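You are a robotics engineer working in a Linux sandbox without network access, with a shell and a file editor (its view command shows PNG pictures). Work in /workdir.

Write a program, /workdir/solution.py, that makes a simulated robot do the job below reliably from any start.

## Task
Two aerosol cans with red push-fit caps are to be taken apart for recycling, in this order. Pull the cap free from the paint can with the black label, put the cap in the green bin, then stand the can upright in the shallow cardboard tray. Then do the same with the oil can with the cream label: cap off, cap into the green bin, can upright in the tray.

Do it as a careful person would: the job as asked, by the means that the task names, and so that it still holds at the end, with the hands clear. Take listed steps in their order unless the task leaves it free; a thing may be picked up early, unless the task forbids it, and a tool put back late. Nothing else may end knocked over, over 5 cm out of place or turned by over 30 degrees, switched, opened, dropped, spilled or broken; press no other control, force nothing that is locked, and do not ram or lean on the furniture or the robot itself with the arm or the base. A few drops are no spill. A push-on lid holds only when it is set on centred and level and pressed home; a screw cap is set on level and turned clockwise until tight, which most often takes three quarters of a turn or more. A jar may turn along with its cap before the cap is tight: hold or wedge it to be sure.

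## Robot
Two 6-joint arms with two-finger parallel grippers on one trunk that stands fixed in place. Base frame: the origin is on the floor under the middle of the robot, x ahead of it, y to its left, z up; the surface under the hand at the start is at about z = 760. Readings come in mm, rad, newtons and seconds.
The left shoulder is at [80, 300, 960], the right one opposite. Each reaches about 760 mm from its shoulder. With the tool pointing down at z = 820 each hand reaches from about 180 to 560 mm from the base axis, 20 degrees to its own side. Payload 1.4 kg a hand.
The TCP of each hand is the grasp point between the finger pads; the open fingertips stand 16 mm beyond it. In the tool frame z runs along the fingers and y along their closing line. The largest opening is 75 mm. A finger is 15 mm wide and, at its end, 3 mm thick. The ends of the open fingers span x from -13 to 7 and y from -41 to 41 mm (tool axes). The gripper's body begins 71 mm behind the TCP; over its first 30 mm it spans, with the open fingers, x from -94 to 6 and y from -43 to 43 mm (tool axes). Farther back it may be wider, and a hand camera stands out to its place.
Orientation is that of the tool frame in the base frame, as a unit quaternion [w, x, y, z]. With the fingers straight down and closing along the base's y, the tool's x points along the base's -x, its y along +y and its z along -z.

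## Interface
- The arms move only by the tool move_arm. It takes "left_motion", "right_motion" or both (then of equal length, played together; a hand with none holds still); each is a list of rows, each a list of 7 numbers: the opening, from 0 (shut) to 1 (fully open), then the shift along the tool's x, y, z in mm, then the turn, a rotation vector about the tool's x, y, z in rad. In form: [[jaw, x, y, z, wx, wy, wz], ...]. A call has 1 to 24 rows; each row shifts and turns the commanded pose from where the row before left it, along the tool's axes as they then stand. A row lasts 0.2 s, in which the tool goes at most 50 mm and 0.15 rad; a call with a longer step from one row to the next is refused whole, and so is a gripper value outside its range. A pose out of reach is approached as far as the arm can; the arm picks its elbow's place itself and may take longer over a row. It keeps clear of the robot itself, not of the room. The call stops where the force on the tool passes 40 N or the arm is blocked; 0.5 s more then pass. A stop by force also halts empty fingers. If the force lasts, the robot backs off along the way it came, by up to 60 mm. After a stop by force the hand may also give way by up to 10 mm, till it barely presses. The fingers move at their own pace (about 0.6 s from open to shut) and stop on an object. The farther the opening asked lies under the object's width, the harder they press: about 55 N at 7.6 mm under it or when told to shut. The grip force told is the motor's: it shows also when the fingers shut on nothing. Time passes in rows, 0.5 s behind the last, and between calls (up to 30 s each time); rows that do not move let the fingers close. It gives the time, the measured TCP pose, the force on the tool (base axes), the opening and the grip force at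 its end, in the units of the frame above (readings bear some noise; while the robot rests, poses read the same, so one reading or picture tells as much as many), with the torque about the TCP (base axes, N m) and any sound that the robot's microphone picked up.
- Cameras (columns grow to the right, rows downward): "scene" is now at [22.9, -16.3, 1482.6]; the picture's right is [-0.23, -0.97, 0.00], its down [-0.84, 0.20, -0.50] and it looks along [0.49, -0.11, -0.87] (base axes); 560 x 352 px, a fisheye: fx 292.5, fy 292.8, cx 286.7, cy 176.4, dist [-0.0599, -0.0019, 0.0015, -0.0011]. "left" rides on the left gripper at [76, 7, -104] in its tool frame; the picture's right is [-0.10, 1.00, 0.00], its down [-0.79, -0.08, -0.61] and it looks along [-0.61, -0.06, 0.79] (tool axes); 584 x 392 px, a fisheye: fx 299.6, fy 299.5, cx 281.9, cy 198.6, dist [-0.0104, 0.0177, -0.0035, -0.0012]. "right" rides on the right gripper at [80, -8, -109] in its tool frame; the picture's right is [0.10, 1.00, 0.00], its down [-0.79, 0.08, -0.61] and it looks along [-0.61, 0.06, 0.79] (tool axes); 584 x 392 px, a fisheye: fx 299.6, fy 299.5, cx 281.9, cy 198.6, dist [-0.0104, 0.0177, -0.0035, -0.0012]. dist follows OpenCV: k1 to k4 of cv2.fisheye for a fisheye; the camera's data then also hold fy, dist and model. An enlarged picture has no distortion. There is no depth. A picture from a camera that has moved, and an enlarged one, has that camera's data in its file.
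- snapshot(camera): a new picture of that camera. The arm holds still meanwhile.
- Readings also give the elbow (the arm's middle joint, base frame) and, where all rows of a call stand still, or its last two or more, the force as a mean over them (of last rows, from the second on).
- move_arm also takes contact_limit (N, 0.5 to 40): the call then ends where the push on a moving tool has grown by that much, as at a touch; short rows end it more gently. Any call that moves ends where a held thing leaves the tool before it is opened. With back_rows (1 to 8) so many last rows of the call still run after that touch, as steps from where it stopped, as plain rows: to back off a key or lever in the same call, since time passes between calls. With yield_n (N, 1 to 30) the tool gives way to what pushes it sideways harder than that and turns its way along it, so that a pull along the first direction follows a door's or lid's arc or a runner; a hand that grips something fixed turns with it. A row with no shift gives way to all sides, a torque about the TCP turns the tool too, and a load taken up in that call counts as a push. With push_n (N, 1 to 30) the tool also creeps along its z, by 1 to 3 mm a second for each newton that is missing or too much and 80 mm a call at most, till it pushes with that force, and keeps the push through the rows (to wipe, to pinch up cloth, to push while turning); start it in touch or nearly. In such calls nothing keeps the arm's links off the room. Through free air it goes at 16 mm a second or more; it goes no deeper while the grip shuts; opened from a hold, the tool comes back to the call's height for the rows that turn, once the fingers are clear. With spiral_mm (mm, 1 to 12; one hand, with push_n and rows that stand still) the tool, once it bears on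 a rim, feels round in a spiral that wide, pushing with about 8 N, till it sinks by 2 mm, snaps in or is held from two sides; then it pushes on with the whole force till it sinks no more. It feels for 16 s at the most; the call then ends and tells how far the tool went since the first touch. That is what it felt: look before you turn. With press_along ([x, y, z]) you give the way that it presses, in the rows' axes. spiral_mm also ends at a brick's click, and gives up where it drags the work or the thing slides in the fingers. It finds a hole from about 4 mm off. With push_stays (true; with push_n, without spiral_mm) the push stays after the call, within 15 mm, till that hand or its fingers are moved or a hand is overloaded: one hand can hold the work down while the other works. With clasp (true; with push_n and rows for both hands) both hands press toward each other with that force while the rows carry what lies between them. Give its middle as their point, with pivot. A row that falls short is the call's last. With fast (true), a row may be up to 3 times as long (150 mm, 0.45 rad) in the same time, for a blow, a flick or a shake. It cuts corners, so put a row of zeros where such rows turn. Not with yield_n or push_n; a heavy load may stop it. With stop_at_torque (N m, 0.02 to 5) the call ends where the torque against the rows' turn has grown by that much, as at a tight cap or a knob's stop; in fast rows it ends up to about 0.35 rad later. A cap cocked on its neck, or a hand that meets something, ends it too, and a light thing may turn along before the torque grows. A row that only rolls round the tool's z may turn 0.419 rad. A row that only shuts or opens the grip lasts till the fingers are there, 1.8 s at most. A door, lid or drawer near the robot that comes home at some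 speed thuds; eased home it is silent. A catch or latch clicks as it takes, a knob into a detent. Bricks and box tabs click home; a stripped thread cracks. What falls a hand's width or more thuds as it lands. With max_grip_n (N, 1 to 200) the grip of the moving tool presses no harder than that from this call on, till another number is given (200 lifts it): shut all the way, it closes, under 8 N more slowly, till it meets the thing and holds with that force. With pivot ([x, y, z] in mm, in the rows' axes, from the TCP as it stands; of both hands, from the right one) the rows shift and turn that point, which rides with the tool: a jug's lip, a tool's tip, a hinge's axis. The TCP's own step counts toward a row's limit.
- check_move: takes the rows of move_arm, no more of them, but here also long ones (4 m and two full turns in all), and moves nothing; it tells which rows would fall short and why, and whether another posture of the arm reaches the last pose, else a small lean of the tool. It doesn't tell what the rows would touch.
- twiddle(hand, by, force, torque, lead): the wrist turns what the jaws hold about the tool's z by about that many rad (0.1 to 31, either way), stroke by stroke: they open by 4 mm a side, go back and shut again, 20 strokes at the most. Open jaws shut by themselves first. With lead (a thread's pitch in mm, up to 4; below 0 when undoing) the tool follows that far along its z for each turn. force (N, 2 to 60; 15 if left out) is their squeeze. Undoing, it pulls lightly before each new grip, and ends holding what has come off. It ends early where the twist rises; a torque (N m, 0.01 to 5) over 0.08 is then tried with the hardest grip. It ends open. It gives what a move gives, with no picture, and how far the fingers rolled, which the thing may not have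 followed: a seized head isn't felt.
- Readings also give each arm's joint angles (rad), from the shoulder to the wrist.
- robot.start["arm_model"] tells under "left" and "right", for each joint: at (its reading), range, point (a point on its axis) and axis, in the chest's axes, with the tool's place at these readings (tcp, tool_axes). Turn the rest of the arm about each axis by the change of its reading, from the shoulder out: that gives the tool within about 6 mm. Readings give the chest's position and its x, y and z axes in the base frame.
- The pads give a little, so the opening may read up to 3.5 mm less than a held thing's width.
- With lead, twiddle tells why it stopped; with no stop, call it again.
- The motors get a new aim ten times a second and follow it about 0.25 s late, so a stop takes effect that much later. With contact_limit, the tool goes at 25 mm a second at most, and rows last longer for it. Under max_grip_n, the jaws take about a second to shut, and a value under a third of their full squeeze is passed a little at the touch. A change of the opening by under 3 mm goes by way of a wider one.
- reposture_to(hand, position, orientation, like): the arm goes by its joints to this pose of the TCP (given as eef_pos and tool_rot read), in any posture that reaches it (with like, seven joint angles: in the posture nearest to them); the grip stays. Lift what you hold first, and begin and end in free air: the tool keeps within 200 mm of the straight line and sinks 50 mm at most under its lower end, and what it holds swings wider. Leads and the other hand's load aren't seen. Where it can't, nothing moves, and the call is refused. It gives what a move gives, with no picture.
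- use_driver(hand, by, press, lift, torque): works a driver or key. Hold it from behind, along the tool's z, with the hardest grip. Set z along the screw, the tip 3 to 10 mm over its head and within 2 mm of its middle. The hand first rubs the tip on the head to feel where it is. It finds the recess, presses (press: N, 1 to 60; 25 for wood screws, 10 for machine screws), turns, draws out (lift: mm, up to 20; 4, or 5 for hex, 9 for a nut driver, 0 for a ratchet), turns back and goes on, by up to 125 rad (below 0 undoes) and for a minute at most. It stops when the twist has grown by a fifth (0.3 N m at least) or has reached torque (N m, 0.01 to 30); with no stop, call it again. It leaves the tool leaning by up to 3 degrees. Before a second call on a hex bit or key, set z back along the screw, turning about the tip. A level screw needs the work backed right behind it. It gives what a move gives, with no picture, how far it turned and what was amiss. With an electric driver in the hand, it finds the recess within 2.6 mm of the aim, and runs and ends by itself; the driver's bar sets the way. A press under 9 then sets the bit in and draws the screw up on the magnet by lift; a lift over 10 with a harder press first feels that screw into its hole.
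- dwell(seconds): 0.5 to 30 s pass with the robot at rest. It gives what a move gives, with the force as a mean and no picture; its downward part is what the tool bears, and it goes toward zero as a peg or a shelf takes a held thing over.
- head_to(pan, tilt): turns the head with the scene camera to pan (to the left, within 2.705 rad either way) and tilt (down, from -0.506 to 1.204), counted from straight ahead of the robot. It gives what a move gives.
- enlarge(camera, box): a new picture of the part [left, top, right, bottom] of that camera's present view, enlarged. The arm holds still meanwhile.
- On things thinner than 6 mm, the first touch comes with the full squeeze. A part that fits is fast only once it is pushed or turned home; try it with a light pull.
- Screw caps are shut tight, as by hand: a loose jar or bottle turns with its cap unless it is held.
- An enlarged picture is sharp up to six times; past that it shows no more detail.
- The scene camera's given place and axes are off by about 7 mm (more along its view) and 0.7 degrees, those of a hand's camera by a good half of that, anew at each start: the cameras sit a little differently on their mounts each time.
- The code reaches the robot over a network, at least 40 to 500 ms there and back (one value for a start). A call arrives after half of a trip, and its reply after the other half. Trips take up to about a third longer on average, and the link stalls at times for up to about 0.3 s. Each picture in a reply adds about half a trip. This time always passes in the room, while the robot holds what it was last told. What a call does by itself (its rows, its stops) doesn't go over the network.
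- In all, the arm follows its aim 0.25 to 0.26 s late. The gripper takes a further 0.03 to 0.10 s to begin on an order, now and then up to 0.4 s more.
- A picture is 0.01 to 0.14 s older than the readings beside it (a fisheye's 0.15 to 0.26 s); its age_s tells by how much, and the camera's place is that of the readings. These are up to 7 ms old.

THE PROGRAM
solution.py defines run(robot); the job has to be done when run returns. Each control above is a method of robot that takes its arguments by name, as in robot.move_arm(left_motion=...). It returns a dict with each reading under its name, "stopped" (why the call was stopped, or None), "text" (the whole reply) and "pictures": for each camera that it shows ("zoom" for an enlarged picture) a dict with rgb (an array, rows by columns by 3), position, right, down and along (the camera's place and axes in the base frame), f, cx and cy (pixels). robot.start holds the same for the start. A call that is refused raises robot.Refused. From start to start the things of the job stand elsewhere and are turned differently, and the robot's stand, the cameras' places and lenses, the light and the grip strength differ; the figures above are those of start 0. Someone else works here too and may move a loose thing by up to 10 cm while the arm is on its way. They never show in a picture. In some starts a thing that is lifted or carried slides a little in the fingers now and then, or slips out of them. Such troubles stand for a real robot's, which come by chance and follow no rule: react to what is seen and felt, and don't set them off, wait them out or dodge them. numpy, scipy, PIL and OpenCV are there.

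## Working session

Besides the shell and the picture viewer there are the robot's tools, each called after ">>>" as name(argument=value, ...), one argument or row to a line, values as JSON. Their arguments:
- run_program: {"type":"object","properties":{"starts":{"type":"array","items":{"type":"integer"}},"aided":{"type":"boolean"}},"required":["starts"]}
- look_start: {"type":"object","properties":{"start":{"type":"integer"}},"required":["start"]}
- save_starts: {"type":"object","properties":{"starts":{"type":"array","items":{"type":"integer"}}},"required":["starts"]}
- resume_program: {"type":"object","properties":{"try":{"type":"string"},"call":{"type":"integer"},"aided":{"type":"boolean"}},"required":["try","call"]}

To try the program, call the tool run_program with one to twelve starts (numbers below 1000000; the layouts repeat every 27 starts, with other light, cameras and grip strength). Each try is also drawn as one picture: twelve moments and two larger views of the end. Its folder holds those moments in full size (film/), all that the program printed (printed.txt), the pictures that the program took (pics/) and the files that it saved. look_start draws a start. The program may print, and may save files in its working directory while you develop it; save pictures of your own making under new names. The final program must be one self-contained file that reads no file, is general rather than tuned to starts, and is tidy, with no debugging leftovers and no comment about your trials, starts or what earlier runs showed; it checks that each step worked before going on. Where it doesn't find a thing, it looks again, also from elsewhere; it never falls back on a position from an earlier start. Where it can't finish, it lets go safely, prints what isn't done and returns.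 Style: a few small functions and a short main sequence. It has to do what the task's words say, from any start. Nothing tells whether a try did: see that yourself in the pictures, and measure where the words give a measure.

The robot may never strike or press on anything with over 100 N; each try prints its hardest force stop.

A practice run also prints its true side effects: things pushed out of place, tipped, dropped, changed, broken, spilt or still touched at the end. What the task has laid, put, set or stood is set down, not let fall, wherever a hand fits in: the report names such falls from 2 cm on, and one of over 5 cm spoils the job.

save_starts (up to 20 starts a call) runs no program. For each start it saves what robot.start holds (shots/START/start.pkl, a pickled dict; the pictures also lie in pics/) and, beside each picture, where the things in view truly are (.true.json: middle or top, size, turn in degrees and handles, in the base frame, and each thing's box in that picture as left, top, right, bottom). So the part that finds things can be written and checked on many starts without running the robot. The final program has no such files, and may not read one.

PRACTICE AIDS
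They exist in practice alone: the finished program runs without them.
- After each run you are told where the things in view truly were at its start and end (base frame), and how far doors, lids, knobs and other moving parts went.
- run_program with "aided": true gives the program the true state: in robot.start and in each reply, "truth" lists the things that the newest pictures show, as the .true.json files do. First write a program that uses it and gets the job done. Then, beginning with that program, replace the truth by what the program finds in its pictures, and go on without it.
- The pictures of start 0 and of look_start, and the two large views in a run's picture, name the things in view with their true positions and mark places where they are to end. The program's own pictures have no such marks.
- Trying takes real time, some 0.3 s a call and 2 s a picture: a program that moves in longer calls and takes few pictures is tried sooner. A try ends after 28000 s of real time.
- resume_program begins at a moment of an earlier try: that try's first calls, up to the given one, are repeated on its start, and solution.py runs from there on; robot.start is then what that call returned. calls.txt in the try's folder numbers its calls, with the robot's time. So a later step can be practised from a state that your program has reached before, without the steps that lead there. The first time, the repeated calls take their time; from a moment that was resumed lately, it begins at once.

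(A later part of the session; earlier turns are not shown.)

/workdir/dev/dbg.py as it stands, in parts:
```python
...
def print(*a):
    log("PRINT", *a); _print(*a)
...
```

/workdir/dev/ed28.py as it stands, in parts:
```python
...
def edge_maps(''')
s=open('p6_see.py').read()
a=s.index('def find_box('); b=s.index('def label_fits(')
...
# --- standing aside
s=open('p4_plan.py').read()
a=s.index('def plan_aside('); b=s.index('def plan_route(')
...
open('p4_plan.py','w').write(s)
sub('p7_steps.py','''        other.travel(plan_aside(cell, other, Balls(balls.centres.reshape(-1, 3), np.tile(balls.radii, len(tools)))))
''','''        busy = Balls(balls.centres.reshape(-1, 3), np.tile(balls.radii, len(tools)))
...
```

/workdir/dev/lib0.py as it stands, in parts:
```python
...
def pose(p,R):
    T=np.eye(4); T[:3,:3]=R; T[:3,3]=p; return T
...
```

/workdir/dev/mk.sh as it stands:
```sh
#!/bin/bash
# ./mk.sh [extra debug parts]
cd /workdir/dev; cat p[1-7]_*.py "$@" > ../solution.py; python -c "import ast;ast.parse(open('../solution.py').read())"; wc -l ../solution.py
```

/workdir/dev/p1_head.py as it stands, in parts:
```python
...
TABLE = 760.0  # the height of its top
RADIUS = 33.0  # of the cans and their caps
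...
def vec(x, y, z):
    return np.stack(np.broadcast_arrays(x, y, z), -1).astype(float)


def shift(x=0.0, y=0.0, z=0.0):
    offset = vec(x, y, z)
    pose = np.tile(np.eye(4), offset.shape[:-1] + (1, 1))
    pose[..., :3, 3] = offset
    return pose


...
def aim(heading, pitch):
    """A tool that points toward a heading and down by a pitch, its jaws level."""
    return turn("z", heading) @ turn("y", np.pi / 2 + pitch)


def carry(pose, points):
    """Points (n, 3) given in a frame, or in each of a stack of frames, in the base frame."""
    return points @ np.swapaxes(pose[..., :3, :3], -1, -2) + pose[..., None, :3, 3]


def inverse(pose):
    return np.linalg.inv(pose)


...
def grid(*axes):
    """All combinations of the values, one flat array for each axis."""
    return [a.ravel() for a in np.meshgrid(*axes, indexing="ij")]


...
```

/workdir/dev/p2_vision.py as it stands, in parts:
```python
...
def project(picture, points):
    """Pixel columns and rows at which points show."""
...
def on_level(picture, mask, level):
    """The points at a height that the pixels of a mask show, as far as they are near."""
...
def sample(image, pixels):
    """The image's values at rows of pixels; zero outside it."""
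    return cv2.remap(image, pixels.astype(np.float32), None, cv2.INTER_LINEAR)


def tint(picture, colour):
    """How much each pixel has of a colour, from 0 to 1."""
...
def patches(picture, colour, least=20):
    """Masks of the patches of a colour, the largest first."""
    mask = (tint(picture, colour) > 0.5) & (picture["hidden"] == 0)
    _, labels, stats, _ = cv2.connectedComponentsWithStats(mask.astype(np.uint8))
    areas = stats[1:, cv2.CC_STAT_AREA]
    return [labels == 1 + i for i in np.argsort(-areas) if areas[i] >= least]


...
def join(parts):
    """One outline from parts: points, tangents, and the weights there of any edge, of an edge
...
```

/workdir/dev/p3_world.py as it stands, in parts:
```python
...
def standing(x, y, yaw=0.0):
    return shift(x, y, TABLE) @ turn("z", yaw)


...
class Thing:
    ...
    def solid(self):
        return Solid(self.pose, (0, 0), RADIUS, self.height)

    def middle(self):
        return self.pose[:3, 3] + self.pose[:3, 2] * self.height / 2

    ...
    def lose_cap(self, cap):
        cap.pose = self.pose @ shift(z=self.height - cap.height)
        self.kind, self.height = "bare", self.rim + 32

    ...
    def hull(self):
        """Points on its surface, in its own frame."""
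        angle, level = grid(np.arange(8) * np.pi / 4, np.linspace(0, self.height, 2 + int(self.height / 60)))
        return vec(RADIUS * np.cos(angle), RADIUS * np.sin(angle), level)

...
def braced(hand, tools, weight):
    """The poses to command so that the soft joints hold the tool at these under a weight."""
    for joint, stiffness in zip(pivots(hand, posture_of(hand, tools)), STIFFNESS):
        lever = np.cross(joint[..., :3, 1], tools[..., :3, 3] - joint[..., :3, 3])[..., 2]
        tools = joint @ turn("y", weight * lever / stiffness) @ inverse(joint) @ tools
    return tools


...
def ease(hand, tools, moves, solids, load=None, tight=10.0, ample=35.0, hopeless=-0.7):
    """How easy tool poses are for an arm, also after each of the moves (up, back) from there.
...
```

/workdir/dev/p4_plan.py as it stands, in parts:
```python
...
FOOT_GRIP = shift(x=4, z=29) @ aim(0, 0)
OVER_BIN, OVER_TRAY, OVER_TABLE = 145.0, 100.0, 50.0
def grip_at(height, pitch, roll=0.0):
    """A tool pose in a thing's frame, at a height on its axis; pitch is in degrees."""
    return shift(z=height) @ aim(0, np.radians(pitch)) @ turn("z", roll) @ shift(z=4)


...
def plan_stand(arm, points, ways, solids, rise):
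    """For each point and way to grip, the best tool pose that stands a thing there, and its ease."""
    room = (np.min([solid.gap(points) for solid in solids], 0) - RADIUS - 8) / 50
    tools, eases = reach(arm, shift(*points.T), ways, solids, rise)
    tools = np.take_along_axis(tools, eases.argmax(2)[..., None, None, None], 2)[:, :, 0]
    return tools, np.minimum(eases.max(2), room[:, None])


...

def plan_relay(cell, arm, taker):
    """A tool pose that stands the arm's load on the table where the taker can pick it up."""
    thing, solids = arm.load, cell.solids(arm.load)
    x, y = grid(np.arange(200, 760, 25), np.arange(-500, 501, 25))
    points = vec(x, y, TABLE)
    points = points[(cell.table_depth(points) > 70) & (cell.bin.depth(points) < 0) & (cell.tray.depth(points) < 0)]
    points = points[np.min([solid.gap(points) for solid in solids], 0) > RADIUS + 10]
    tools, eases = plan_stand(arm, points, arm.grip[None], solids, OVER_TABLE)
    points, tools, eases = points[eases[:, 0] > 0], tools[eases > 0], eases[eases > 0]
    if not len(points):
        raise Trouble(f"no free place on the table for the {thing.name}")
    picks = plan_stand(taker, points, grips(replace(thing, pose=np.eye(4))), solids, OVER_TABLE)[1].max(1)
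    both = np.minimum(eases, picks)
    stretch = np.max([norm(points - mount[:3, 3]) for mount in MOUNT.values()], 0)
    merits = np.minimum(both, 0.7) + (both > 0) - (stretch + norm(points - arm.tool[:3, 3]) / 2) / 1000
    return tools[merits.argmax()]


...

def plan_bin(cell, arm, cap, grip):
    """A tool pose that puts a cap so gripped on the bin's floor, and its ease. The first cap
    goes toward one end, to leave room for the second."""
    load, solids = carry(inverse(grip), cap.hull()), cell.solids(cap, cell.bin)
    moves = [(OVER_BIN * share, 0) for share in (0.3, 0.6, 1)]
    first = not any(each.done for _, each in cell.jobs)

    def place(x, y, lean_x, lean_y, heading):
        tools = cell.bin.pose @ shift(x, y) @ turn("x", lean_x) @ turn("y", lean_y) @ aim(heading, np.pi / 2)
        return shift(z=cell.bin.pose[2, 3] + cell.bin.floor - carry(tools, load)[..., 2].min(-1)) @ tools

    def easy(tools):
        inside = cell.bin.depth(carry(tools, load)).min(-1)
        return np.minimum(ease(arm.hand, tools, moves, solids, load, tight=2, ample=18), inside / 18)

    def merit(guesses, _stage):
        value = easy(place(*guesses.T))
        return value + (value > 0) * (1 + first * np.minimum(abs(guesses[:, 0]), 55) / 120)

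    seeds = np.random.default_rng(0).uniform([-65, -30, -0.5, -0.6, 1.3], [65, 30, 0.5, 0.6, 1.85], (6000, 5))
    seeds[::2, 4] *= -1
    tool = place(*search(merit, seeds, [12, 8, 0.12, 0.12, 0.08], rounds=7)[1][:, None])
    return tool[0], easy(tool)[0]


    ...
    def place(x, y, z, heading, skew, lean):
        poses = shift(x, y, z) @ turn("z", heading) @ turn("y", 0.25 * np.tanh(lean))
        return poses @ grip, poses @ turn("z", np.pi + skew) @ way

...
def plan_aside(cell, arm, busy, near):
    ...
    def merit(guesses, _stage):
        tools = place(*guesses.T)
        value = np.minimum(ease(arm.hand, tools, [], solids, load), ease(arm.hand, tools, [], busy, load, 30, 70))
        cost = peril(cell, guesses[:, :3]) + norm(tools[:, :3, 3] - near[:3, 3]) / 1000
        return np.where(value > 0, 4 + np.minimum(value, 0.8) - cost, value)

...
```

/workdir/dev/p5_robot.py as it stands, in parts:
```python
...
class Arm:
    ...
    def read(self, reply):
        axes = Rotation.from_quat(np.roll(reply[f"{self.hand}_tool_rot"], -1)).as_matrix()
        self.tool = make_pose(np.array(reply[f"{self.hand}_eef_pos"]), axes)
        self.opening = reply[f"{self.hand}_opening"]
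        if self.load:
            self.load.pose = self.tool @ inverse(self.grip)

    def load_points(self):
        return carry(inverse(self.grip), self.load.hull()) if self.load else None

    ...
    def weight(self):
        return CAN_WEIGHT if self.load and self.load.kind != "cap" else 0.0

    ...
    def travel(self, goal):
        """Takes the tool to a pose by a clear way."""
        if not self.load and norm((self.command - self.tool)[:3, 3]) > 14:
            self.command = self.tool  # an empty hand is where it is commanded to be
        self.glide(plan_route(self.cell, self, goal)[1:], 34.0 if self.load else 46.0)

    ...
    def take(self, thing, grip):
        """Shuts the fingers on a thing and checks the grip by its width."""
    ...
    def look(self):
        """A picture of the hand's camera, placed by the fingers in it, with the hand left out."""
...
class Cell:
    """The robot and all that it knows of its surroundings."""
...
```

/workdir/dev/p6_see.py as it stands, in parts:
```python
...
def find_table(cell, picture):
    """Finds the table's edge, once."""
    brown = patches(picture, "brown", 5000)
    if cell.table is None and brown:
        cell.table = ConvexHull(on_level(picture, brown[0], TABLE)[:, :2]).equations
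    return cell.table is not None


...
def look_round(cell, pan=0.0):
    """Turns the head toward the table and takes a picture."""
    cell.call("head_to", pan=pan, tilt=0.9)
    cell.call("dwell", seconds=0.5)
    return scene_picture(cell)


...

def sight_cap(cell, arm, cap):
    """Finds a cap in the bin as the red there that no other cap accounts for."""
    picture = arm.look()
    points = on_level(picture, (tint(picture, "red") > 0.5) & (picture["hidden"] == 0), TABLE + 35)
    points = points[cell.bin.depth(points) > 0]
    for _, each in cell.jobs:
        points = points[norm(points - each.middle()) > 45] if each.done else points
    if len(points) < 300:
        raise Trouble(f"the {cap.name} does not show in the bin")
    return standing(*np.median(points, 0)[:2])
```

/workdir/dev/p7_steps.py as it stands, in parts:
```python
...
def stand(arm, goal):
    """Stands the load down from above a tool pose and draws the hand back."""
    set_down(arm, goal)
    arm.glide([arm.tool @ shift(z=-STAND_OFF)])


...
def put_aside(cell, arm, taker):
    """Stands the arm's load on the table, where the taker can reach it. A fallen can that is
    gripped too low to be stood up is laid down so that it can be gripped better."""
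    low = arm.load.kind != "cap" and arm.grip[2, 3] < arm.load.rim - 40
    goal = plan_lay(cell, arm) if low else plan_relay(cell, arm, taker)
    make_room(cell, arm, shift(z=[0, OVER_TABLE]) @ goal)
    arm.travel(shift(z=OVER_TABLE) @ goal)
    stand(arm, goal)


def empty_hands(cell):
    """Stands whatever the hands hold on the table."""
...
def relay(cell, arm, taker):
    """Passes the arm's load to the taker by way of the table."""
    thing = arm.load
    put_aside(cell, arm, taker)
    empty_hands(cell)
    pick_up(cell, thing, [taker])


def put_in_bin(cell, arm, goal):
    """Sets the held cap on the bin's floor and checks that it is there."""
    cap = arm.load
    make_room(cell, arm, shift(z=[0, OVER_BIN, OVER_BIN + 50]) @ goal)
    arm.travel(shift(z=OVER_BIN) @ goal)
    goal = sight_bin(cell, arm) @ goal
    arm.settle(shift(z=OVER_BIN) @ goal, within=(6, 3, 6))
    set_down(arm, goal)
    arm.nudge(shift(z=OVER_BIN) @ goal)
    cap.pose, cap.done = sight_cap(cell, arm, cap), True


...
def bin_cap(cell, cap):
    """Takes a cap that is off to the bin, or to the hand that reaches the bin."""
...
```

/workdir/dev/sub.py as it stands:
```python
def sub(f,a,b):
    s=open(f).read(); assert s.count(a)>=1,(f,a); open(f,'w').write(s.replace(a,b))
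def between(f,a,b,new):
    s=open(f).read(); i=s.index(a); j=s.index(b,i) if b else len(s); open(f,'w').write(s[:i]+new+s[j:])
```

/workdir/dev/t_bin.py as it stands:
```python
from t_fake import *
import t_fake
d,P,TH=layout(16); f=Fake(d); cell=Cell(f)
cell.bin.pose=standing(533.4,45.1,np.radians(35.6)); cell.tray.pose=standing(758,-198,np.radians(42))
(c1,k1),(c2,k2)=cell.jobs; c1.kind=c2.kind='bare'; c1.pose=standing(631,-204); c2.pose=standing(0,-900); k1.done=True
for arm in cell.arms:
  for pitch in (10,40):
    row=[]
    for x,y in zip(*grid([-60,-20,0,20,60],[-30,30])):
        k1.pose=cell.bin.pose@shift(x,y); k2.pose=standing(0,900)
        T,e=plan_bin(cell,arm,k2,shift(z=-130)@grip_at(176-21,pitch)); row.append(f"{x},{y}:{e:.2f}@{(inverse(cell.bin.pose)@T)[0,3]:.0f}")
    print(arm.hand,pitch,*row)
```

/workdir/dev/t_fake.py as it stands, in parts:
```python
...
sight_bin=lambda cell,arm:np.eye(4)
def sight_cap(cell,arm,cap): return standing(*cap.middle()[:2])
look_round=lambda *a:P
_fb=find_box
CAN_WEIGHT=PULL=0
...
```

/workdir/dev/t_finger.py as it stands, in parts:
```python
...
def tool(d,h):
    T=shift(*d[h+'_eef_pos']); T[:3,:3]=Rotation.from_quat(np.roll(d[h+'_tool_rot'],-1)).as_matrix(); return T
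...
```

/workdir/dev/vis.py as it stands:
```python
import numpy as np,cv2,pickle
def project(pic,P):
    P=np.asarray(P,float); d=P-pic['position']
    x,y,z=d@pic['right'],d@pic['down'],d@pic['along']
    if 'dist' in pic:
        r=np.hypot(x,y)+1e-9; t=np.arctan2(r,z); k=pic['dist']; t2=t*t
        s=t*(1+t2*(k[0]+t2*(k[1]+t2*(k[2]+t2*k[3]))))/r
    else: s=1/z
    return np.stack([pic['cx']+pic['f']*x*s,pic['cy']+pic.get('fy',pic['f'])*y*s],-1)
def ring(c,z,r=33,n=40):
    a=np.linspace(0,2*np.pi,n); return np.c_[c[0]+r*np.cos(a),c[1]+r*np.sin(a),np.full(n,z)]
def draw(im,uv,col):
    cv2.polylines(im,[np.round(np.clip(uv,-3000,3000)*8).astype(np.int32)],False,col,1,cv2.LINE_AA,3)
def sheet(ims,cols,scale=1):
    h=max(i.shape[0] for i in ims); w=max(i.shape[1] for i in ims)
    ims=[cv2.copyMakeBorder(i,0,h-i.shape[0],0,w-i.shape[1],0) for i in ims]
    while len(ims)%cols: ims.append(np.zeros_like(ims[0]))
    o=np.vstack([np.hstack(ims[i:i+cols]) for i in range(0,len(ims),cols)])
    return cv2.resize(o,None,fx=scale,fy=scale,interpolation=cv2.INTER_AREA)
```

```bash
cd /workdir/dev; grep -n -A16 "^def tint" p2_vision.py; grep -n -A10 "^def sample" p2_vision.py; cat vw.py | head -20; python - <<'E'
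from sub import *
sub('p4_plan.py','''def plan_relay(cell, arm, taker):
    """A tool pose that stands the arm's load on the table where the taker can pick it up."""
    thing, solids = arm.load, cell.solids(arm.load)
''','''def plan_relay(cell, arm, taker):
    """A tool pose that stands the arm's load on the table where the taker can pick it up. A cap
    may be set down on its edge, for the hand to clear the table."""
    thing, solids, way = arm.load, cell.solids(arm.load), arm.grip
    if thing.kind == "cap":
        way = aim(0, np.clip(np.arctan2(-way[2, 2], way[0, 2]), 0.8, 1.2))
        way = shift(z=-carry(way, arm.load_points())[:, 2].min()) @ way
''')
sub('p4_plan.py','plan_stand(arm, points, arm.grip[None], solids, OVER_TABLE)','plan_stand(arm, points, way[None], solids, OVER_TABLE)')
sub('p4_plan.py','''def plan_bin(cell, arm, cap, grip):
    """A tool pose that puts a cap so gripped on the bin's floor, and its ease. The first cap
    goes toward one end, to leave room for the second."""
    load, solids = carry(inverse(grip), cap.hull()), cell.solids(cap, cell.bin)
    moves = [(OVER_BIN * share, 0) for share in (0.3, 0.6, 1)]
    first = not any(each.done for _, each in cell.jobs)
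''','''def plan_bin(cell, arm, cap, grip, give=0):
    """A tool pose that puts a cap so gripped on the bin's floor, and its ease. The first cap goes
    toward one end, to leave room for the second, which may have to push it aside by some give."""
    binned = [each for _, each in cell.jobs if each.done]
    solids = cell.solids(cap, cell.bin, *binned) + [replace(each.solid(), radius=RADIUS - give) for each in binned]
    load, moves = carry(inverse(grip), cap.hull()), [(OVER_BIN * share, 0) for share in (0.3, 0.6, 1)]
''')
sub('p4_plan.py','''        value = easy(place(*guesses.T))
        return value + (value > 0) * (1 + first * np.minimum(abs(guesses[:, 0]), 55) / 120)
''','''        tools = place(*guesses.T)
        value, slant = easy(tools), np.maximum(abs(tools[:, 2, 1]) - 0.45, 0)  # slanting jaws may catch the cap
        return value + (value > 0) * (1 - 1.5 * slant + (not binned) * np.minimum(abs(guesses[:, 0]), 55) / 120)
''')
sub('p4_plan.py','''    return tool[0], easy(tool)[0]
''','''    if binned and easy(tool)[0] < 0.1 and give < 20:
        return plan_bin(cell, arm, cap, grip, give + 10)
    return tool[0], easy(tool)[0]
''')
sub('p6_see.py','''def sight_cap(cell, arm, cap):
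    """Finds a cap in the bin as the red there that no other cap accounts for."""
    picture = arm.look()
''','''def cap_between_fingers(arm, picture):
    points = carry(arm.tool, vec(0, *grid([-18, 0, 18], [-14, -4])))
    return (sample(tint(picture, "red"), project(picture, points)) > 0.5).mean() > 0.6


def sight_cap(cell, picture, cap):
    """Finds a cap in the bin as the red there that no other cap accounts for."""
''')
sub('p7_steps.py','''    """Sets the held cap on the bin's floor and checks that it is there."""
    cap = arm.load
''','''    """Sets the held cap on the bin's floor and checks that it is there. If it has caught between
    the open fingers, they grip it again."""
    cap, grip = arm.load, arm.grip
''')
sub('p7_steps.py','''    cap.pose, cap.done = sight_cap(cell, arm, cap), True
''','''    picture = arm.look()
    if cap_between_fingers(arm, picture):
        arm.take(cap, grip)
    else:
        cap.pose, cap.done = sight_cap(cell, picture, cap), True
''')
sub('p7_steps.py','''    low = arm.load.kind != "cap" and arm.grip[2, 3] < arm.load.rim - 40
''','''    thing = arm.load
    low = thing.kind != "cap" and arm.grip[2, 3] < thing.rim - 40
''')
sub('p7_steps.py','''    arm.travel(shift(z=OVER_TABLE) @ goal)
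    stand(arm, goal)
''','''    arm.travel(shift(z=OVER_TABLE) @ goal)
    stand(arm, goal)
    if thing.kind == "cap":
        thing.pose = standing(*thing.middle()[:2])
''')
sub('t_fake.py',"def sight_cap(cell,arm,cap): return standing(*cap.middle()[:2])","def sight_cap(cell,arm,cap): return standing(*cap.middle()[:2])\ncap_between_fingers=lambda *a:False\nArm.look=lambda s:None")
E
./mk.sh; time python t_bin.py
```

```text
40:def tint(picture, colour):
41-    """How much each pixel has of a colour, from 0 to 1."""
42-    rgb = cv2.GaussianBlur(picture["rgb"].astype(np.float32), (0, 0), 0.7)
43-    r, g, b = np.moveaxis(rgb, -1, 0)
44-    total = r + g + b + 30
45-    if colour == "red":
46-        level = (np.minimum(r - g, r - 2 * g + b) / total - 0.04) / 0.25
47-    elif colour == "green":
48-        level = ((g - np.maximum(r, b)) / total - 0.01) / 0.12
49-    elif colour == "brown":
50-        level = (np.minimum(r - g, 1.5 * (g - b)) / total - 0.02) / 0.05
51-    else:
52-        level = 1 - np.log(total / 60) / 2.5
53-    return np.clip(level, 0, 1)
54-
55-
56-def patches(picture, colour, least=20):
35:def sample(image, pixels):
36-    """The image's values at rows of pixels; zero outside it."""
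37-    return cv2.remap(image, pixels.astype(np.float32), None, cv2.INTER_LINEAR)
38-
39-
40-def tint(picture, colour):
41-    """How much each pixel has of a colour, from 0 to 1."""
42-    rgb = cv2.GaussianBlur(picture["rgb"].astype(np.float32), (0, 0), 0.7)
43-    r, g, b = np.moveaxis(rgb, -1, 0)
44-    total = r + g + b + 30
45-    if colour == "red":
import sys,glob,pickle,numpy as np,cv2
from vis import sheet
def load(run):
    L=pickle.load(open(glob.glob(f'/workdir/runs/{run}*/log.pkl')[0],'rb'))
    for p in L:
        p['rgb']=cv2.imdecode(p['jpg'],1); sh=p['rgb'].shape[:2]
        un=lambda h:np.unpackbits(h)[:sh[0]*sh[1]].reshape(sh).astype(np.float32)
        p['hidden']=un(p['hidden'])
        for f in p['fits']: f['hidden']=un(f['hidden'])
    return L
def draw(p,i,S=1):
    im=cv2.resize((255*(p['rgb'][:,:,::-1]/255.)**.75).astype(np.uint8),None,fx=S,fy=S); best={}
    for f in p['fits']:
        if f['score']>best.get(f['name'],{'score':-9})['score']: best[f['name']]=f
    for k,f in enumerate(best.values()):
        col=[(0,255,0),(255,255,0),(0,255,255),(255,0,255),(255,128,0),(0,128,255)][k%6]
        for uv in f['uv']: cv2.circle(im,tuple(np.round(((np.clip(uv,-99,999)+.5)*S-.5)*4).astype(int)),4,col,-1,cv2.LINE_AA,2)
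        cv2.putText(im,f"{i} {f['name']} {f['score']:.2f}",(5,15+15*k),0,.45,col)
    return im
if __name__=='__main__':
1506 ../solution.py
left 10 -60,-30:0.46@4 -60,30:0.37@31 -20,-30:0.34@43 -20,30:0.28@59 0,-30:0.31@-56 0,30:0.33@-8 20,-30:0.49@-43 20,30:0.10@-50 60,-30:0.55@-30 60,30:0.55@-32
left 40 -60,-30:0.37@30 -60,30:0.36@38 -20,-30:0.33@57 -20,30:0.27@65 0,-30:0.19@58 0,30:0.38@-3 20,-30:0.41@-42 20,30:0.24@-57 60,-30:0.43@-27 60,30:0.43@-30
right 10 -60,-30:0.18@-8 -60,30:0.18@-11 -20,-30:0.17@-12 -20,30:0.18@-15 0,-30:0.24@-63 0,30:0.21@-65 20,-30:0.22@-25 20,30:0.21@-28 60,-30:0.26@-16 60,30:0.25@-13
right 40 -60,-30:0.20@-2 -60,30:0.19@-2 -20,-30:0.25@-0 -20,30:0.17@13 0,-30:0.20@-29 0,30:0.18@-27 20,-30:0.23@-14 20,30:0.25@-14 60,-30:0.26@-9 60,30:0.27@-5
real	0m15.765s
user	0m13.147s
sys	0m2.766s
```

```bash
cd /workdir/dev; cat > t_wedge.py <<'E'
import glob
exec(''.join(open(f).read() for f in sorted(glob.glob('p[1-7]_*.py'))))
from vw import load
held,free=[],[]
for f in sorted(glob.glob('../runs/0[1-3]*/log.pkl')):
    run=f.split('/')[2]
    try: L=load(run+'/../'+run)
    except Exception as e: continue
    for i,p in enumerate(L[:-1]):
        if p.get('camera') in('left','right') and any('bin' in x['name'] for x in p['fits']):
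            for q,o in((p,held),(L[i+1],free)):
                if q['camera']==p['camera']:
                    pts=carry(q['tools'][q['camera']],vec(0,*grid([-18,0,18],[-14,-4])))
                    o.append((round((sample(tint(q,'red'),project(q,pts))>0.5).mean(),2),run,i))
print(len(held),sorted(held)[:6]); print(len(free),sorted(free)[-8:])
E
python t_wedge.py
```

```text
Traceback (most recent call last):
  File "/workdir/dev/t_wedge.py", line 14, in <module>
    o.append((round((sample(tint(q,'red'),project(q,pts))>0.5).mean(),2),run,i))
                     ~~~~~~^^^^^^^^^^^^^^^^^^^^^^^^^^^^^^
  File "<string>", line 140, in sample
cv2.error: OpenCV(4.12.0) /io/opencv/modules/imgproc/src/imgwarp.cpp:1821: error: (-215:Assertion failed) ((map1.type() == CV_32FC2 || map1.type() == CV_16SC2) && map2.empty()) || (map1.type() == CV_32FC1 && map2.type() == CV_32FC1) in function 'remap'
```

```bash
cd /workdir/dev; sed -i 's/vec(0,\*grid(\[-18,0,18\],\[-14,-4\]))/vec(0,[[-18],[0],[18]],[-14,-4])/' t_wedge.py; python - <<'E'
from sub import *
sub('p6_see.py','vec(0, *grid([-18, 0, 18], [-14, -4]))','vec(0, [[-18], [0], [18]], [-14, -4])')
E
python t_wedge.py
```

```text
112 [(np.float64(0.5), '025_start1', 12), (np.float64(0.67), '017_start0', 9), (np.float64(0.67), '020_start16', 10), (np.float64(0.67), '020_start16', 22), (np.float64(0.67), '020_start21', 7), (np.float64(0.67), '020_start7', 7)]
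109 [(np.float64(0.0), '032_start2176', 19), (np.float64(0.0), '037_start2176', 27), (np.float64(0.0), '037_start43', 7), (np.float64(0.0), '037_start43', 19), (np.float64(0.0), '037_start70', 8), (np.float64(0.0), '037_start70', 22), (np.float64(0.0), '037_start97', 7), (np.float64(1.0), '037_start2176', 7)]
```

```bash
cd /workdir/dev; python - <<'E'
from sub import *
sub('p6_see.py','> 0.5).mean() > 0.6','> 0.5).mean() > 0.4')
E
awk '$2>=140 && $2<=152' ../runs/037_start2176/calls.txt; awk '$2>=318 && $2<=327' ../runs/037_start97/calls.txt; grep "grasp right paint" ../runs/037_start2176/out.txt | head -1
cat > x_state.py <<'E'

_init = Cell.__init__
def _state_init(cell, robot):
    _init(cell, robot)
    left, right = cell.arms
    (c1, k1), (c2, k2) = cell.jobs
    cell.tray.pose = standing(765, -198, np.radians(42))
    cell.bin.pose = standing(537, 49, np.radians(35.8))
    find_table(cell, look_round(cell))
    cell.table = ConvexHull(np.array(TABLE_PTS)).equations
    def hold(arm, thing, grip):
        arm.jaw, arm.load, arm.grip = 0.0, thing, grip
        thing.pose = arm.tool @ inverse(grip)
        arm.command = braced(arm.hand, arm.tool, arm.weight())
    c1.pose = standing(0, 0); c1.lose_cap(k1)
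    if right.opening > 70:   # stuck cap
        c2.pose = standing(772, 340)
        hold(left, c1, FOOT_GRIP)
        picture = right.look()
        log("BETWEEN", cap_between_fingers(right, picture))
        right.take(k1, shift(z=51 - 199) @ grip_at(199 - 21, PITCH))
        bin_cap(cell, k1)
    else:
        c1.pose, c1.done, k1.pose, k1.done = standing(631, -204), True, standing(510, 62), True
        c2.pose = standing(0, 0); c2.lose_cap(k2)
        hold(right, c2, FOOT_GRIP); hold(left, k2, shift(z=46 - 176) @ grip_at(176 - 21, 10))
        relay(cell, left, right)
        bin_cap(cell, k2)
Cell.__init__ = _state_init
E
python - <<'E' >> x_state.py
import glob
exec(''.join(open(f).read() for f in sorted(glob.glob('p[1-7]_*.py'))))
from vw import load
p=load('037_start97')[0]
pts=on_level(p,patches(p,'brown',5000)[0],TABLE)[:,:2]; print('TABLE_PTS =',pts[ConvexHull(pts).vertices].round().tolist())
E
tail -1 x_state.py | cut -c1-200
```

```text
46 141.1 s move_arm
47 142.6 s move_arm
48 144.6 s move_arm
49 149.0 s move_arm
50 149.2 s snapshot
51 151.4 s dwell
122 318.3 s move_arm
123 319.9 s move_arm
124 321.9 s move_arm
125 323.6 s move_arm
126 325.4 s dwell
  23.9 grasp right paint can [ 339. -175.  935.]p50 [  3.   0. 175.]p50
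TABLE_PTS = [[1353.0, 58.0], [1332.0, 88.0], [872.0, 519.0], [855.0, 532.0], [838.0, 541.0], [820.0, 529.0], [808.0, 521.0], [656.0, 377.0], [603.0, 324.0], [217.0, -77.0], [199.0, -97.0], [197.0, -13
```

```bash
cd /workdir/dev; echo "PITCH = 50" >> x_state.py; ./mk.sh dbg.py x_state.py
```

```text
1626 ../solution.py
```

>>> resume_program(
  try="037_start2176",
  call=49,
  aided=true,
)

```text
start 2176: the program ran to its end; ended at 600 s after 191 calls; force stops 0; side effects: none; picture: runs/038_start2176/film.png
truly, at the start (base frame, mm): spray can middle [337.0, -168.0, 849.0], turned 146.0 degrees; lid middle [337.0, -168.0, 933.0], turned 146.0 degrees; bin green top [533.0, 41.0, 764.0], turned 125.0 degrees; small cardboard tray middle [771.0, -204.0, 796.0], turned -139.0 degrees; penetrating oil can middle [779.0, 334.0, 841.0], turned 131.0 degrees; lid middle [779.0, 334.0, 913.0], turned 131.0 degrees; parts bin middle [533.0, 41.0, 822.0], turned 125.0 degrees
truly, at the end (base frame, mm): spray can middle [675.0, -263.0, 853.0], turned 139.0 degrees; lid middle [470.0, 9.0, 790.0], turned 133.0 degrees; bin green top [538.0, 43.0, 764.0], turned 125.0 degrees; small cardboard tray middle [772.0, -204.0, 796.0], turned -139.0 degrees; penetrating oil can middle [629.0, -162.0, 845.0], turned -16.0 degrees; lid middle [560.0, 67.0, 797.0], turned 19.0 degrees
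Both caps are in the bin and both cans stand in the tray.
```

>>> resume_program(
  try="037_start97",
  call=125,
  aided=true,
)

```text
start 97: the program ran to its end; ended at 450 s after 49 calls; force stops 0; side effects: none; picture: runs/039_start97/film.png
truly, at the start (base frame, mm): spray can middle [337.0, -168.0, 849.0], turned 146.0 degrees; lid middle [337.0, -168.0, 933.0], turned 146.0 degrees; bin green top [533.0, 41.0, 764.0], turned 125.0 degrees; small cardboard tray middle [771.0, -204.0, 796.0], turned -139.0 degrees; penetrating oil can middle [779.0, 334.0, 841.0], turned 131.0 degrees; lid middle [779.0, 334.0, 913.0], turned 131.0 degrees; parts bin middle [533.0, 41.0, 822.0], turned 125.0 degrees
truly, at the end (base frame, mm): spray can middle [628.0, -204.0, 853.0], turned 126.0 degrees; lid middle [499.0, 59.0, 790.0], turned 62.0 degrees; small cardboard tray middle [772.0, -204.0, 796.0], turned -139.0 degrees; penetrating oil can middle [267.0, -159.0, 841.0], turned 45.0 degrees; lid middle [321.0, -33.0, 783.0], turned 90.0 degrees; parts bin middle [535.0, 42.0, 822.0], turned 125.0 degrees
CRASH } is not where it seemed to be")
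<run_path>.Trouble: the oil can's cap is not where it seemed to be
```

```bash
cd /workdir/runs; head -32 038_start2176/out.txt | cut -c1-140; echo; grep -v "fingers" 039_start97/out.txt | cut -c1-140 | awk '/ mv /{n++; if(n%1==0)print; next}{print}' | sed -n '1,20p;44,75p'
```

```text
 151.6   fit 1 right fingers 0.61 [2.4 3.2 4.7]
 151.6 BETWEEN True
 154.4    mv r 1 [566.1  93.5 941.9] off [ 0.3  1.3 16.7] [ 1.1 -1.4  0. ] F [ 7.  6. -0.] op 64.1
 154.4 put_in_bin right [483.  16. 798.]p66
 158.5    mv l 7 [657.4 194.4 918.9] off [ 6.4 -3.1 50.6] [ 0.4 -7.9  0.4] F [ 5.  2. -6.] op 64.4
 163.8    mv r 17 [ 508.8   56.6 1010.4] off [1.  0.8 1. ] [ 0.2 -0.4  0.1] F [-4. -3. -2.] op 64.1
 168.0    mv r 17 [481.   14.9 935.8] off [1.9 1.  7.4] [ 1.1 -0.8  0.3] F [-3. -3. -2.] op 64.1
 168.0   fit 2 right green bin/ 0.88 [-2.4 -2.   6.1 -0.8  0.2 -0.6]
 168.0   fit 2 right green bin/ 0.75 [-2.6 -2.3  6.2 -0.7  0.4 -0.6]
 171.0    mv r 5 [481.4  14.6 941.6] off [ 0.7  0.9 15. ] [ 1.3 -1.6 -0.1] F [ 2.  2. -1.] op 64.1
 172.5    mv r 4 [479.6  14.7 951.5] off [ 1.2  0.8 12.7] [ 1.1 -1.5 -0.3] F [6. 3. 2.] op 64.1
 172.5 set_down right [480.  15. 804.]p66
 174.7    mv r 7 [479.4  14.8 923.5] off [ 1.9  0.6 10.7] [ 0.8 -1.5 -0.4] F [5. 4. 1.] op 64.1
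 176.9    mv r 7 [479.6  13.5 892.6] off [ 2.4  1.7 11.6] [ 1.1 -1.3 -0.2] F [6. 3. 2.] op 64.1
 179.0    mv r 7 [480.3  14.4 870.1] off [2.2 1.8 4.1] [ 0.8 -0.6 -0. ] F [2. 2. 1.] op 64.1
 181.2    mv r 7 [481.1  15.7 847.8] off [ 1.2  0.7 -3.6] [0.3 0.4 0.1] F [-1.  0.  1.] op 64.1
 183.1    mv r 6 [480.5  15.5 818.7] off [ 0.9 -0.2 -3. ] [0.3 0.2 0.2] F [-0. -1.  2.] op 64.1
 184.7    mv r 4 [479.5  14.7 811.6] off [ 1.5 -0.3 -2.9] [ 0.3 -0.1  0.3] F [0. 0. 1.] op 64.1
 186.3    mv r 4 [480.1  14.7 811. ] off [ 1.5 -0.5 -9.3] [ 0.2 -0.3  0.3] F [-1. -0.  4.] op 64.1
 187.8    mv r 4 [480.7  15.1 810.2] off [  0.9  -1.  -15.5] [-0.2  0.1  0.1] F [0. 0. 7.] op 64.1
 189.4    mv r 4 [481.   15.6 811. ] off [-0.3 -0.5 -3.8] [-0.   0.1 -0. ] F [2. 3. 3.] op 64.1
 190.8    mv r 1 [481.   15.6 810.8] off [-0.3 -0.5 -3.6] [-0.   0.1 -0. ] F [2. 2. 2.] op 75.1
 194.9    mv r 17 [479.7  13.3 944.8] off [0.1 0.8 0.8] [ 0.  -0.2 -0.2] F [-6. -4. -2.] op 75.1
 194.9   fit 3 right fingers 0.74 [2.1 2.  5.5]
 197.3 withdraw left
 199.2    mv l 6 [656.3 193.7 957.1] off [ 5.6 -0.5 51.3] [ 0.1 -7.5 -0. ] F [ 1. -0. -6.] op 64.4
 199.2 withdraw right
 200.8    mv r 4 [479.7  13.7 945. ] off [ 0.1 -0.3 -0.1] [ 0. -0.  0.] F [-1. -1.  1.] op 75.1
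 200.8 survey
 206.1    mv r 18 [ 356.7 -386.7 1010.1] off [-1.7 -0.7  0.8] [ 0.4 -0.7 -0.3] F [2. 0. 2.] op 75.1
 210.4    mv r 18 [  66.8 -591.7 1087.7] off [-0.7 -3.2 -1.5] [-0.3 -1.  -0.2] F [ 1.  2. -2.] op 75.1
 212.9   fit 4 scene green bin/ 0.78 [531.5  36.8  36.2  -1.7]

 325.8 put_aside left right
 330.9    mv r 9 [ 460.  -161.2  921.1] off [10.7 -1.8 30. ] [ 0.3 -6.8 -0.3] F [-2.  0. -1.] op 63.6
 336.8    mv l 21 [352.4 -54.  861.8] off [ -2.4   4.  -15.1] [1.6 1.2 0.6] F [-0.  1.  2.] op 64.1
 336.8 stand left [350. -50. 797.]p46
 336.8 set_down left [350. -50. 797.]p46
 338.9    mv l 7 [348.5 -48.1 828.1] off [ -0.9   2.1 -11.4] [0.8 0.8 0.4] F [-1.  1.  2.] op 64.1
 340.5    mv l 5 [350.8 -50.2 812.4] off [ -1.7   2.3 -12.1] [0.6 0.6 0.2] F [ 1. -0.  2.] op 64.1
 341.9    mv l 4 [348.9 -49.6 803.5] off [ -0.6   1.9 -10.2] [0.5 0.5 0.1] F [ 0. -0.  2.] op 64.1
 343.4    mv l 4 [349.3 -49.  794.8] off [ 0.1  0.9 -8.5] [ 0.2  0.3 -0.1] F [-2.  2.  1.] op 64.1
 344.8    mv l 4 [351.3 -51.1 789.4] off [ -1.2   2.  -10.1] [0.4 0.5 0.1] F [-1. -0.  1.] op 64.1
 346.3    mv l 4 [352.  -52.2 788.1] off [ -3.2   4.2 -15.8] [1.  1.2 0.2] F [-3.  1.  4.] op 64.1
 347.7    mv l 4 [352.1 -52.9 789.1] off [-0.1  0.7 -4. ] [ 0.3  0.2 -0. ] F [ 1. -1. -2.] op 64.1
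 348.7    mv l 1 [351.7 -52.7 788.9] off [ 0.3  0.5 -3.8] [ 0.   0.3 -0. ] F [ 0. -1. -2.] op 74.9
 351.2    mv l 9 [311.    4.9 869.8] off [-1.3  4.  -7. ] [ 0.6  0.5 -0.1] F [ 2. -3. -0.] op 74.9
 351.2 hand_over right
 358.4    mv l 18 [311.9 376.  991.1] off [ 0.6  1.5 -0.4] [0.6 0.4 0.2] F [-2. -1. -2.] op 74.9
 362.6    mv l 18 [  67.   595.1 1082.3] off [-0.9 -0.2  3.9] [0.8 0.3 0.7] F [-1. -1. -2.] op 74.9
 366.3    mv r 8 [ 439.1 -175.3  947.8] off [ 6.5  0.7 33.8] [ 0.3 -7.4 -0.2] F [ 4. -1. -5.] op 63.6
 366.3 grasp left oil can [ 442. -178. 1028.]p12 [  4.   0. 109.]p15
 371.8    mv l 20 [ 346.8  363.3 1055.6] off [ 1.2 -1.8 -6.3] [ 0.2  0.8 -0.4] F [-1.  1.  2.] op 74.9
 413.3    mv l 7 [ 275.7 -154.   911.9] off [ 3.2 -8.3 12.2] [-3.3 -2.4 -0.1] F [ 0.  2. -1.] op 64.3
 415.1    mv l 6 [ 274.  -154.2  883.9] off [ 4.3 -8.  12.2] [-3.4 -2.2 -0.2] F [-0.  1. -0.] op 64.3
 416.5    mv l 4 [ 274.8 -154.1  875.9] off [ 4.7 -7.8 13.2] [-3.6 -2.1 -0.4] F [ 1. -0.  0.] op 64.3
 418.0    mv l 4 [ 275.1 -154.7  869.2] off [ 4.7 -6.9 12.9] [-3.4 -2.1 -0.1] F [ 0. -0. -0.] op 64.3
 419.4    mv l 4 [ 275.6 -154.9  865.1] off [ 4.2 -5.9 10. ] [-3.1 -1.9 -0.1] F [-0. -0. -0.] op 64.3
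 420.9    mv l 4 [ 276.3 -156.1  865.5] off [ 3.1 -3.6  2.6] [-1.7 -0.9 -0.2] F [-0.  0.  2.] op 64.3
 422.5    mv l 5 [ 276.4 -155.8  865.2] off [ 1.8 -1.7 -4.1] [-0.3  0.1 -0. ] F [-2.  1.  2.] op 64.3
 424.0    mv l 4 [ 275.5 -156.2  865.3] off [ 0.9  0.4 -3.1] [-0.1 -0.   0.1] F [-1. -0. -2.] op 64.3
 425.0    mv l 1 [ 275.6 -156.2  865.3] off [ 0.8  0.4 -3.1] [-0.1 -0.   0.1] F [-1. -1. -1.] op 74.9
 427.5    mv l 9 [272.9 -57.2 895.1] off [-0.8  3.  -5. ] [0.7 0.5 0.2] F [ 1. -2. -2.] op 74.9
 433.6    mv l 20 [ 317.6  336.4 1040.6] off [-0.2  0.9 -0.9] [0.6 0.5 0.5] F [ 0. -2. -3.] op 74.9
 438.2    mv l 20 [  68.9  593.6 1083.2] off [-2.8  1.3  3. ] [0.9 0.4 0.9] F [-0. -2. -1.] op 74.9
 438.2 grasp right oil can's cap [348. -47. 780.]p45 [ 3.  0. 20.]p45
 444.5    mv r 24 [ 282.8 -456.8  990.1] off [5. 1. 0.] [ 0.  -0.2  0.7] F [-2.  1. -2.] op 74.9
 449.9    mv r 24 [ 380.9 -112.7  856.7] off [ 4.7  1.3 -2.3] [0.5 0.2 0.1] F [-4. -1.  0.] op 74.9
 449.9   fit 4 right oil can's cap/cap 1.17 [44.  13.9  1.  -1.3 -3.2]
 449.9   fit 4 right oil can's cap/cap 1.17 [44.  13.9  1.  -1.4 -3.1]
 449.9 Traceback (most recent call last):
  File "solution.py", line 1588, in run
    try: _run(robot)
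         ~~~~^^^^^^^
  File "solution.py", line 1496, in run
    cell = Cell(robot)
  File "solution.py", line 1622, in _state_init
    relay(cell, left, right)
    ~~~~~^^^^^^^^^^^^^^^^^^^
  File "solution.py", line 1374, in relay
    pick_up(cell, thing, [taker])
    ~~~~~~~^^^^^^^^^^^^^^^^^^^^^^
  File "solution.py", line 1270, in pick_up
    grasp(arm, thing, tool, grip)
    ~~~~~^^^^^^^^^^^^^^^^^^^^^^^^
```

View /workdir/runs/039_start97/film.png

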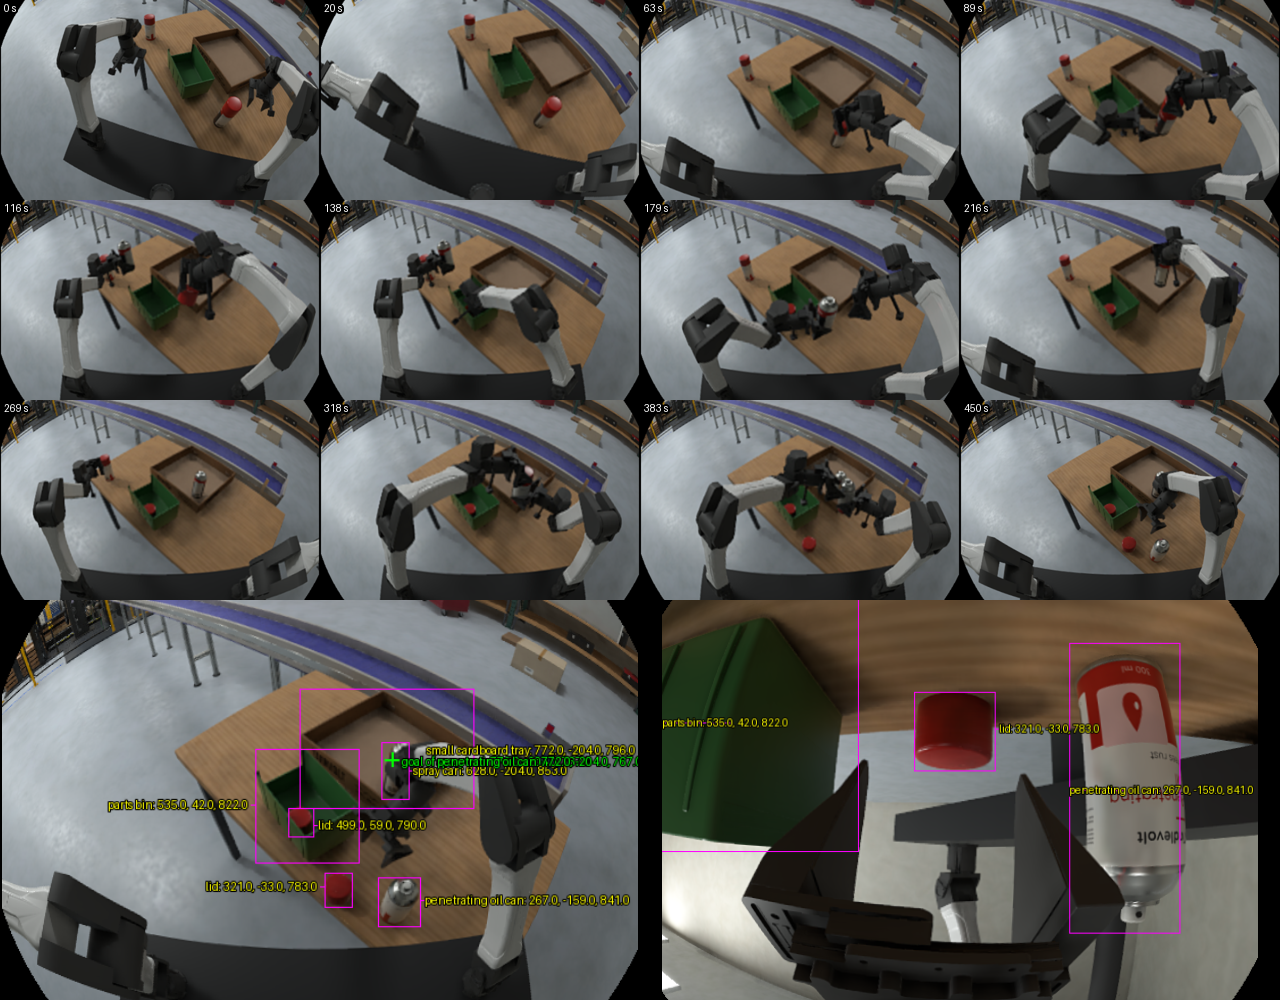

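```bash
cd /workdir/dev; python - <<'E'
from sub import *
sub('p7_steps.py','thing.pose = standing(*thing.middle()[:2])','thing.pose = standing(*thing.pose[:2, 3])')
sub('x_state.py','''        relay(cell, left, right)
        bin_cap(cell, k2)''','''        try:
            relay(cell, left, right)
            bin_cap(cell, k2)
        except Trouble as t: print(t)''')
E
./mk.sh dbg.py x_state.py
```

```text
1628 ../solution.py
```

>>> resume_program(
  try="037_start97",
  call=125,
  aided=true,
)

```text
start 97: the program ran to its end; ended at 708 s after 171 calls; force stops 0; side effects: none; picture: runs/040_start97/film.png
truly, at the start (base frame, mm): spray can middle [337.0, -168.0, 849.0], turned 146.0 degrees; lid middle [337.0, -168.0, 933.0], turned 146.0 degrees; bin green top [533.0, 41.0, 764.0], turned 125.0 degrees; small cardboard tray middle [771.0, -204.0, 796.0], turned -139.0 degrees; penetrating oil can middle [779.0, 334.0, 841.0], turned 131.0 degrees; lid middle [779.0, 334.0, 913.0], turned 131.0 degrees; parts bin middle [533.0, 41.0, 822.0], turned 125.0 degrees
truly, at the end (base frame, mm): spray can middle [628.0, -204.0, 853.0], turned 126.0 degrees; lid middle [498.0, 60.0, 790.0], turned 63.0 degrees; bin green top [534.0, 43.0, 764.0], turned 125.0 degrees; small cardboard tray middle [772.0, -204.0, 796.0], turned -139.0 degrees; penetrating oil can middle [692.0, -310.0, 845.0], turned -46.0 degrees; lid middle [569.0, 113.0, 787.0], turned 90.0 degrees
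the oil can's cap is not where it seemed to be
the oil can's cap did not come to rest where it should
the oil can's cap did not come to rest where it should
the oil can slipped out of the right hand
Both caps are in the bin and both cans stand in the tray.
```

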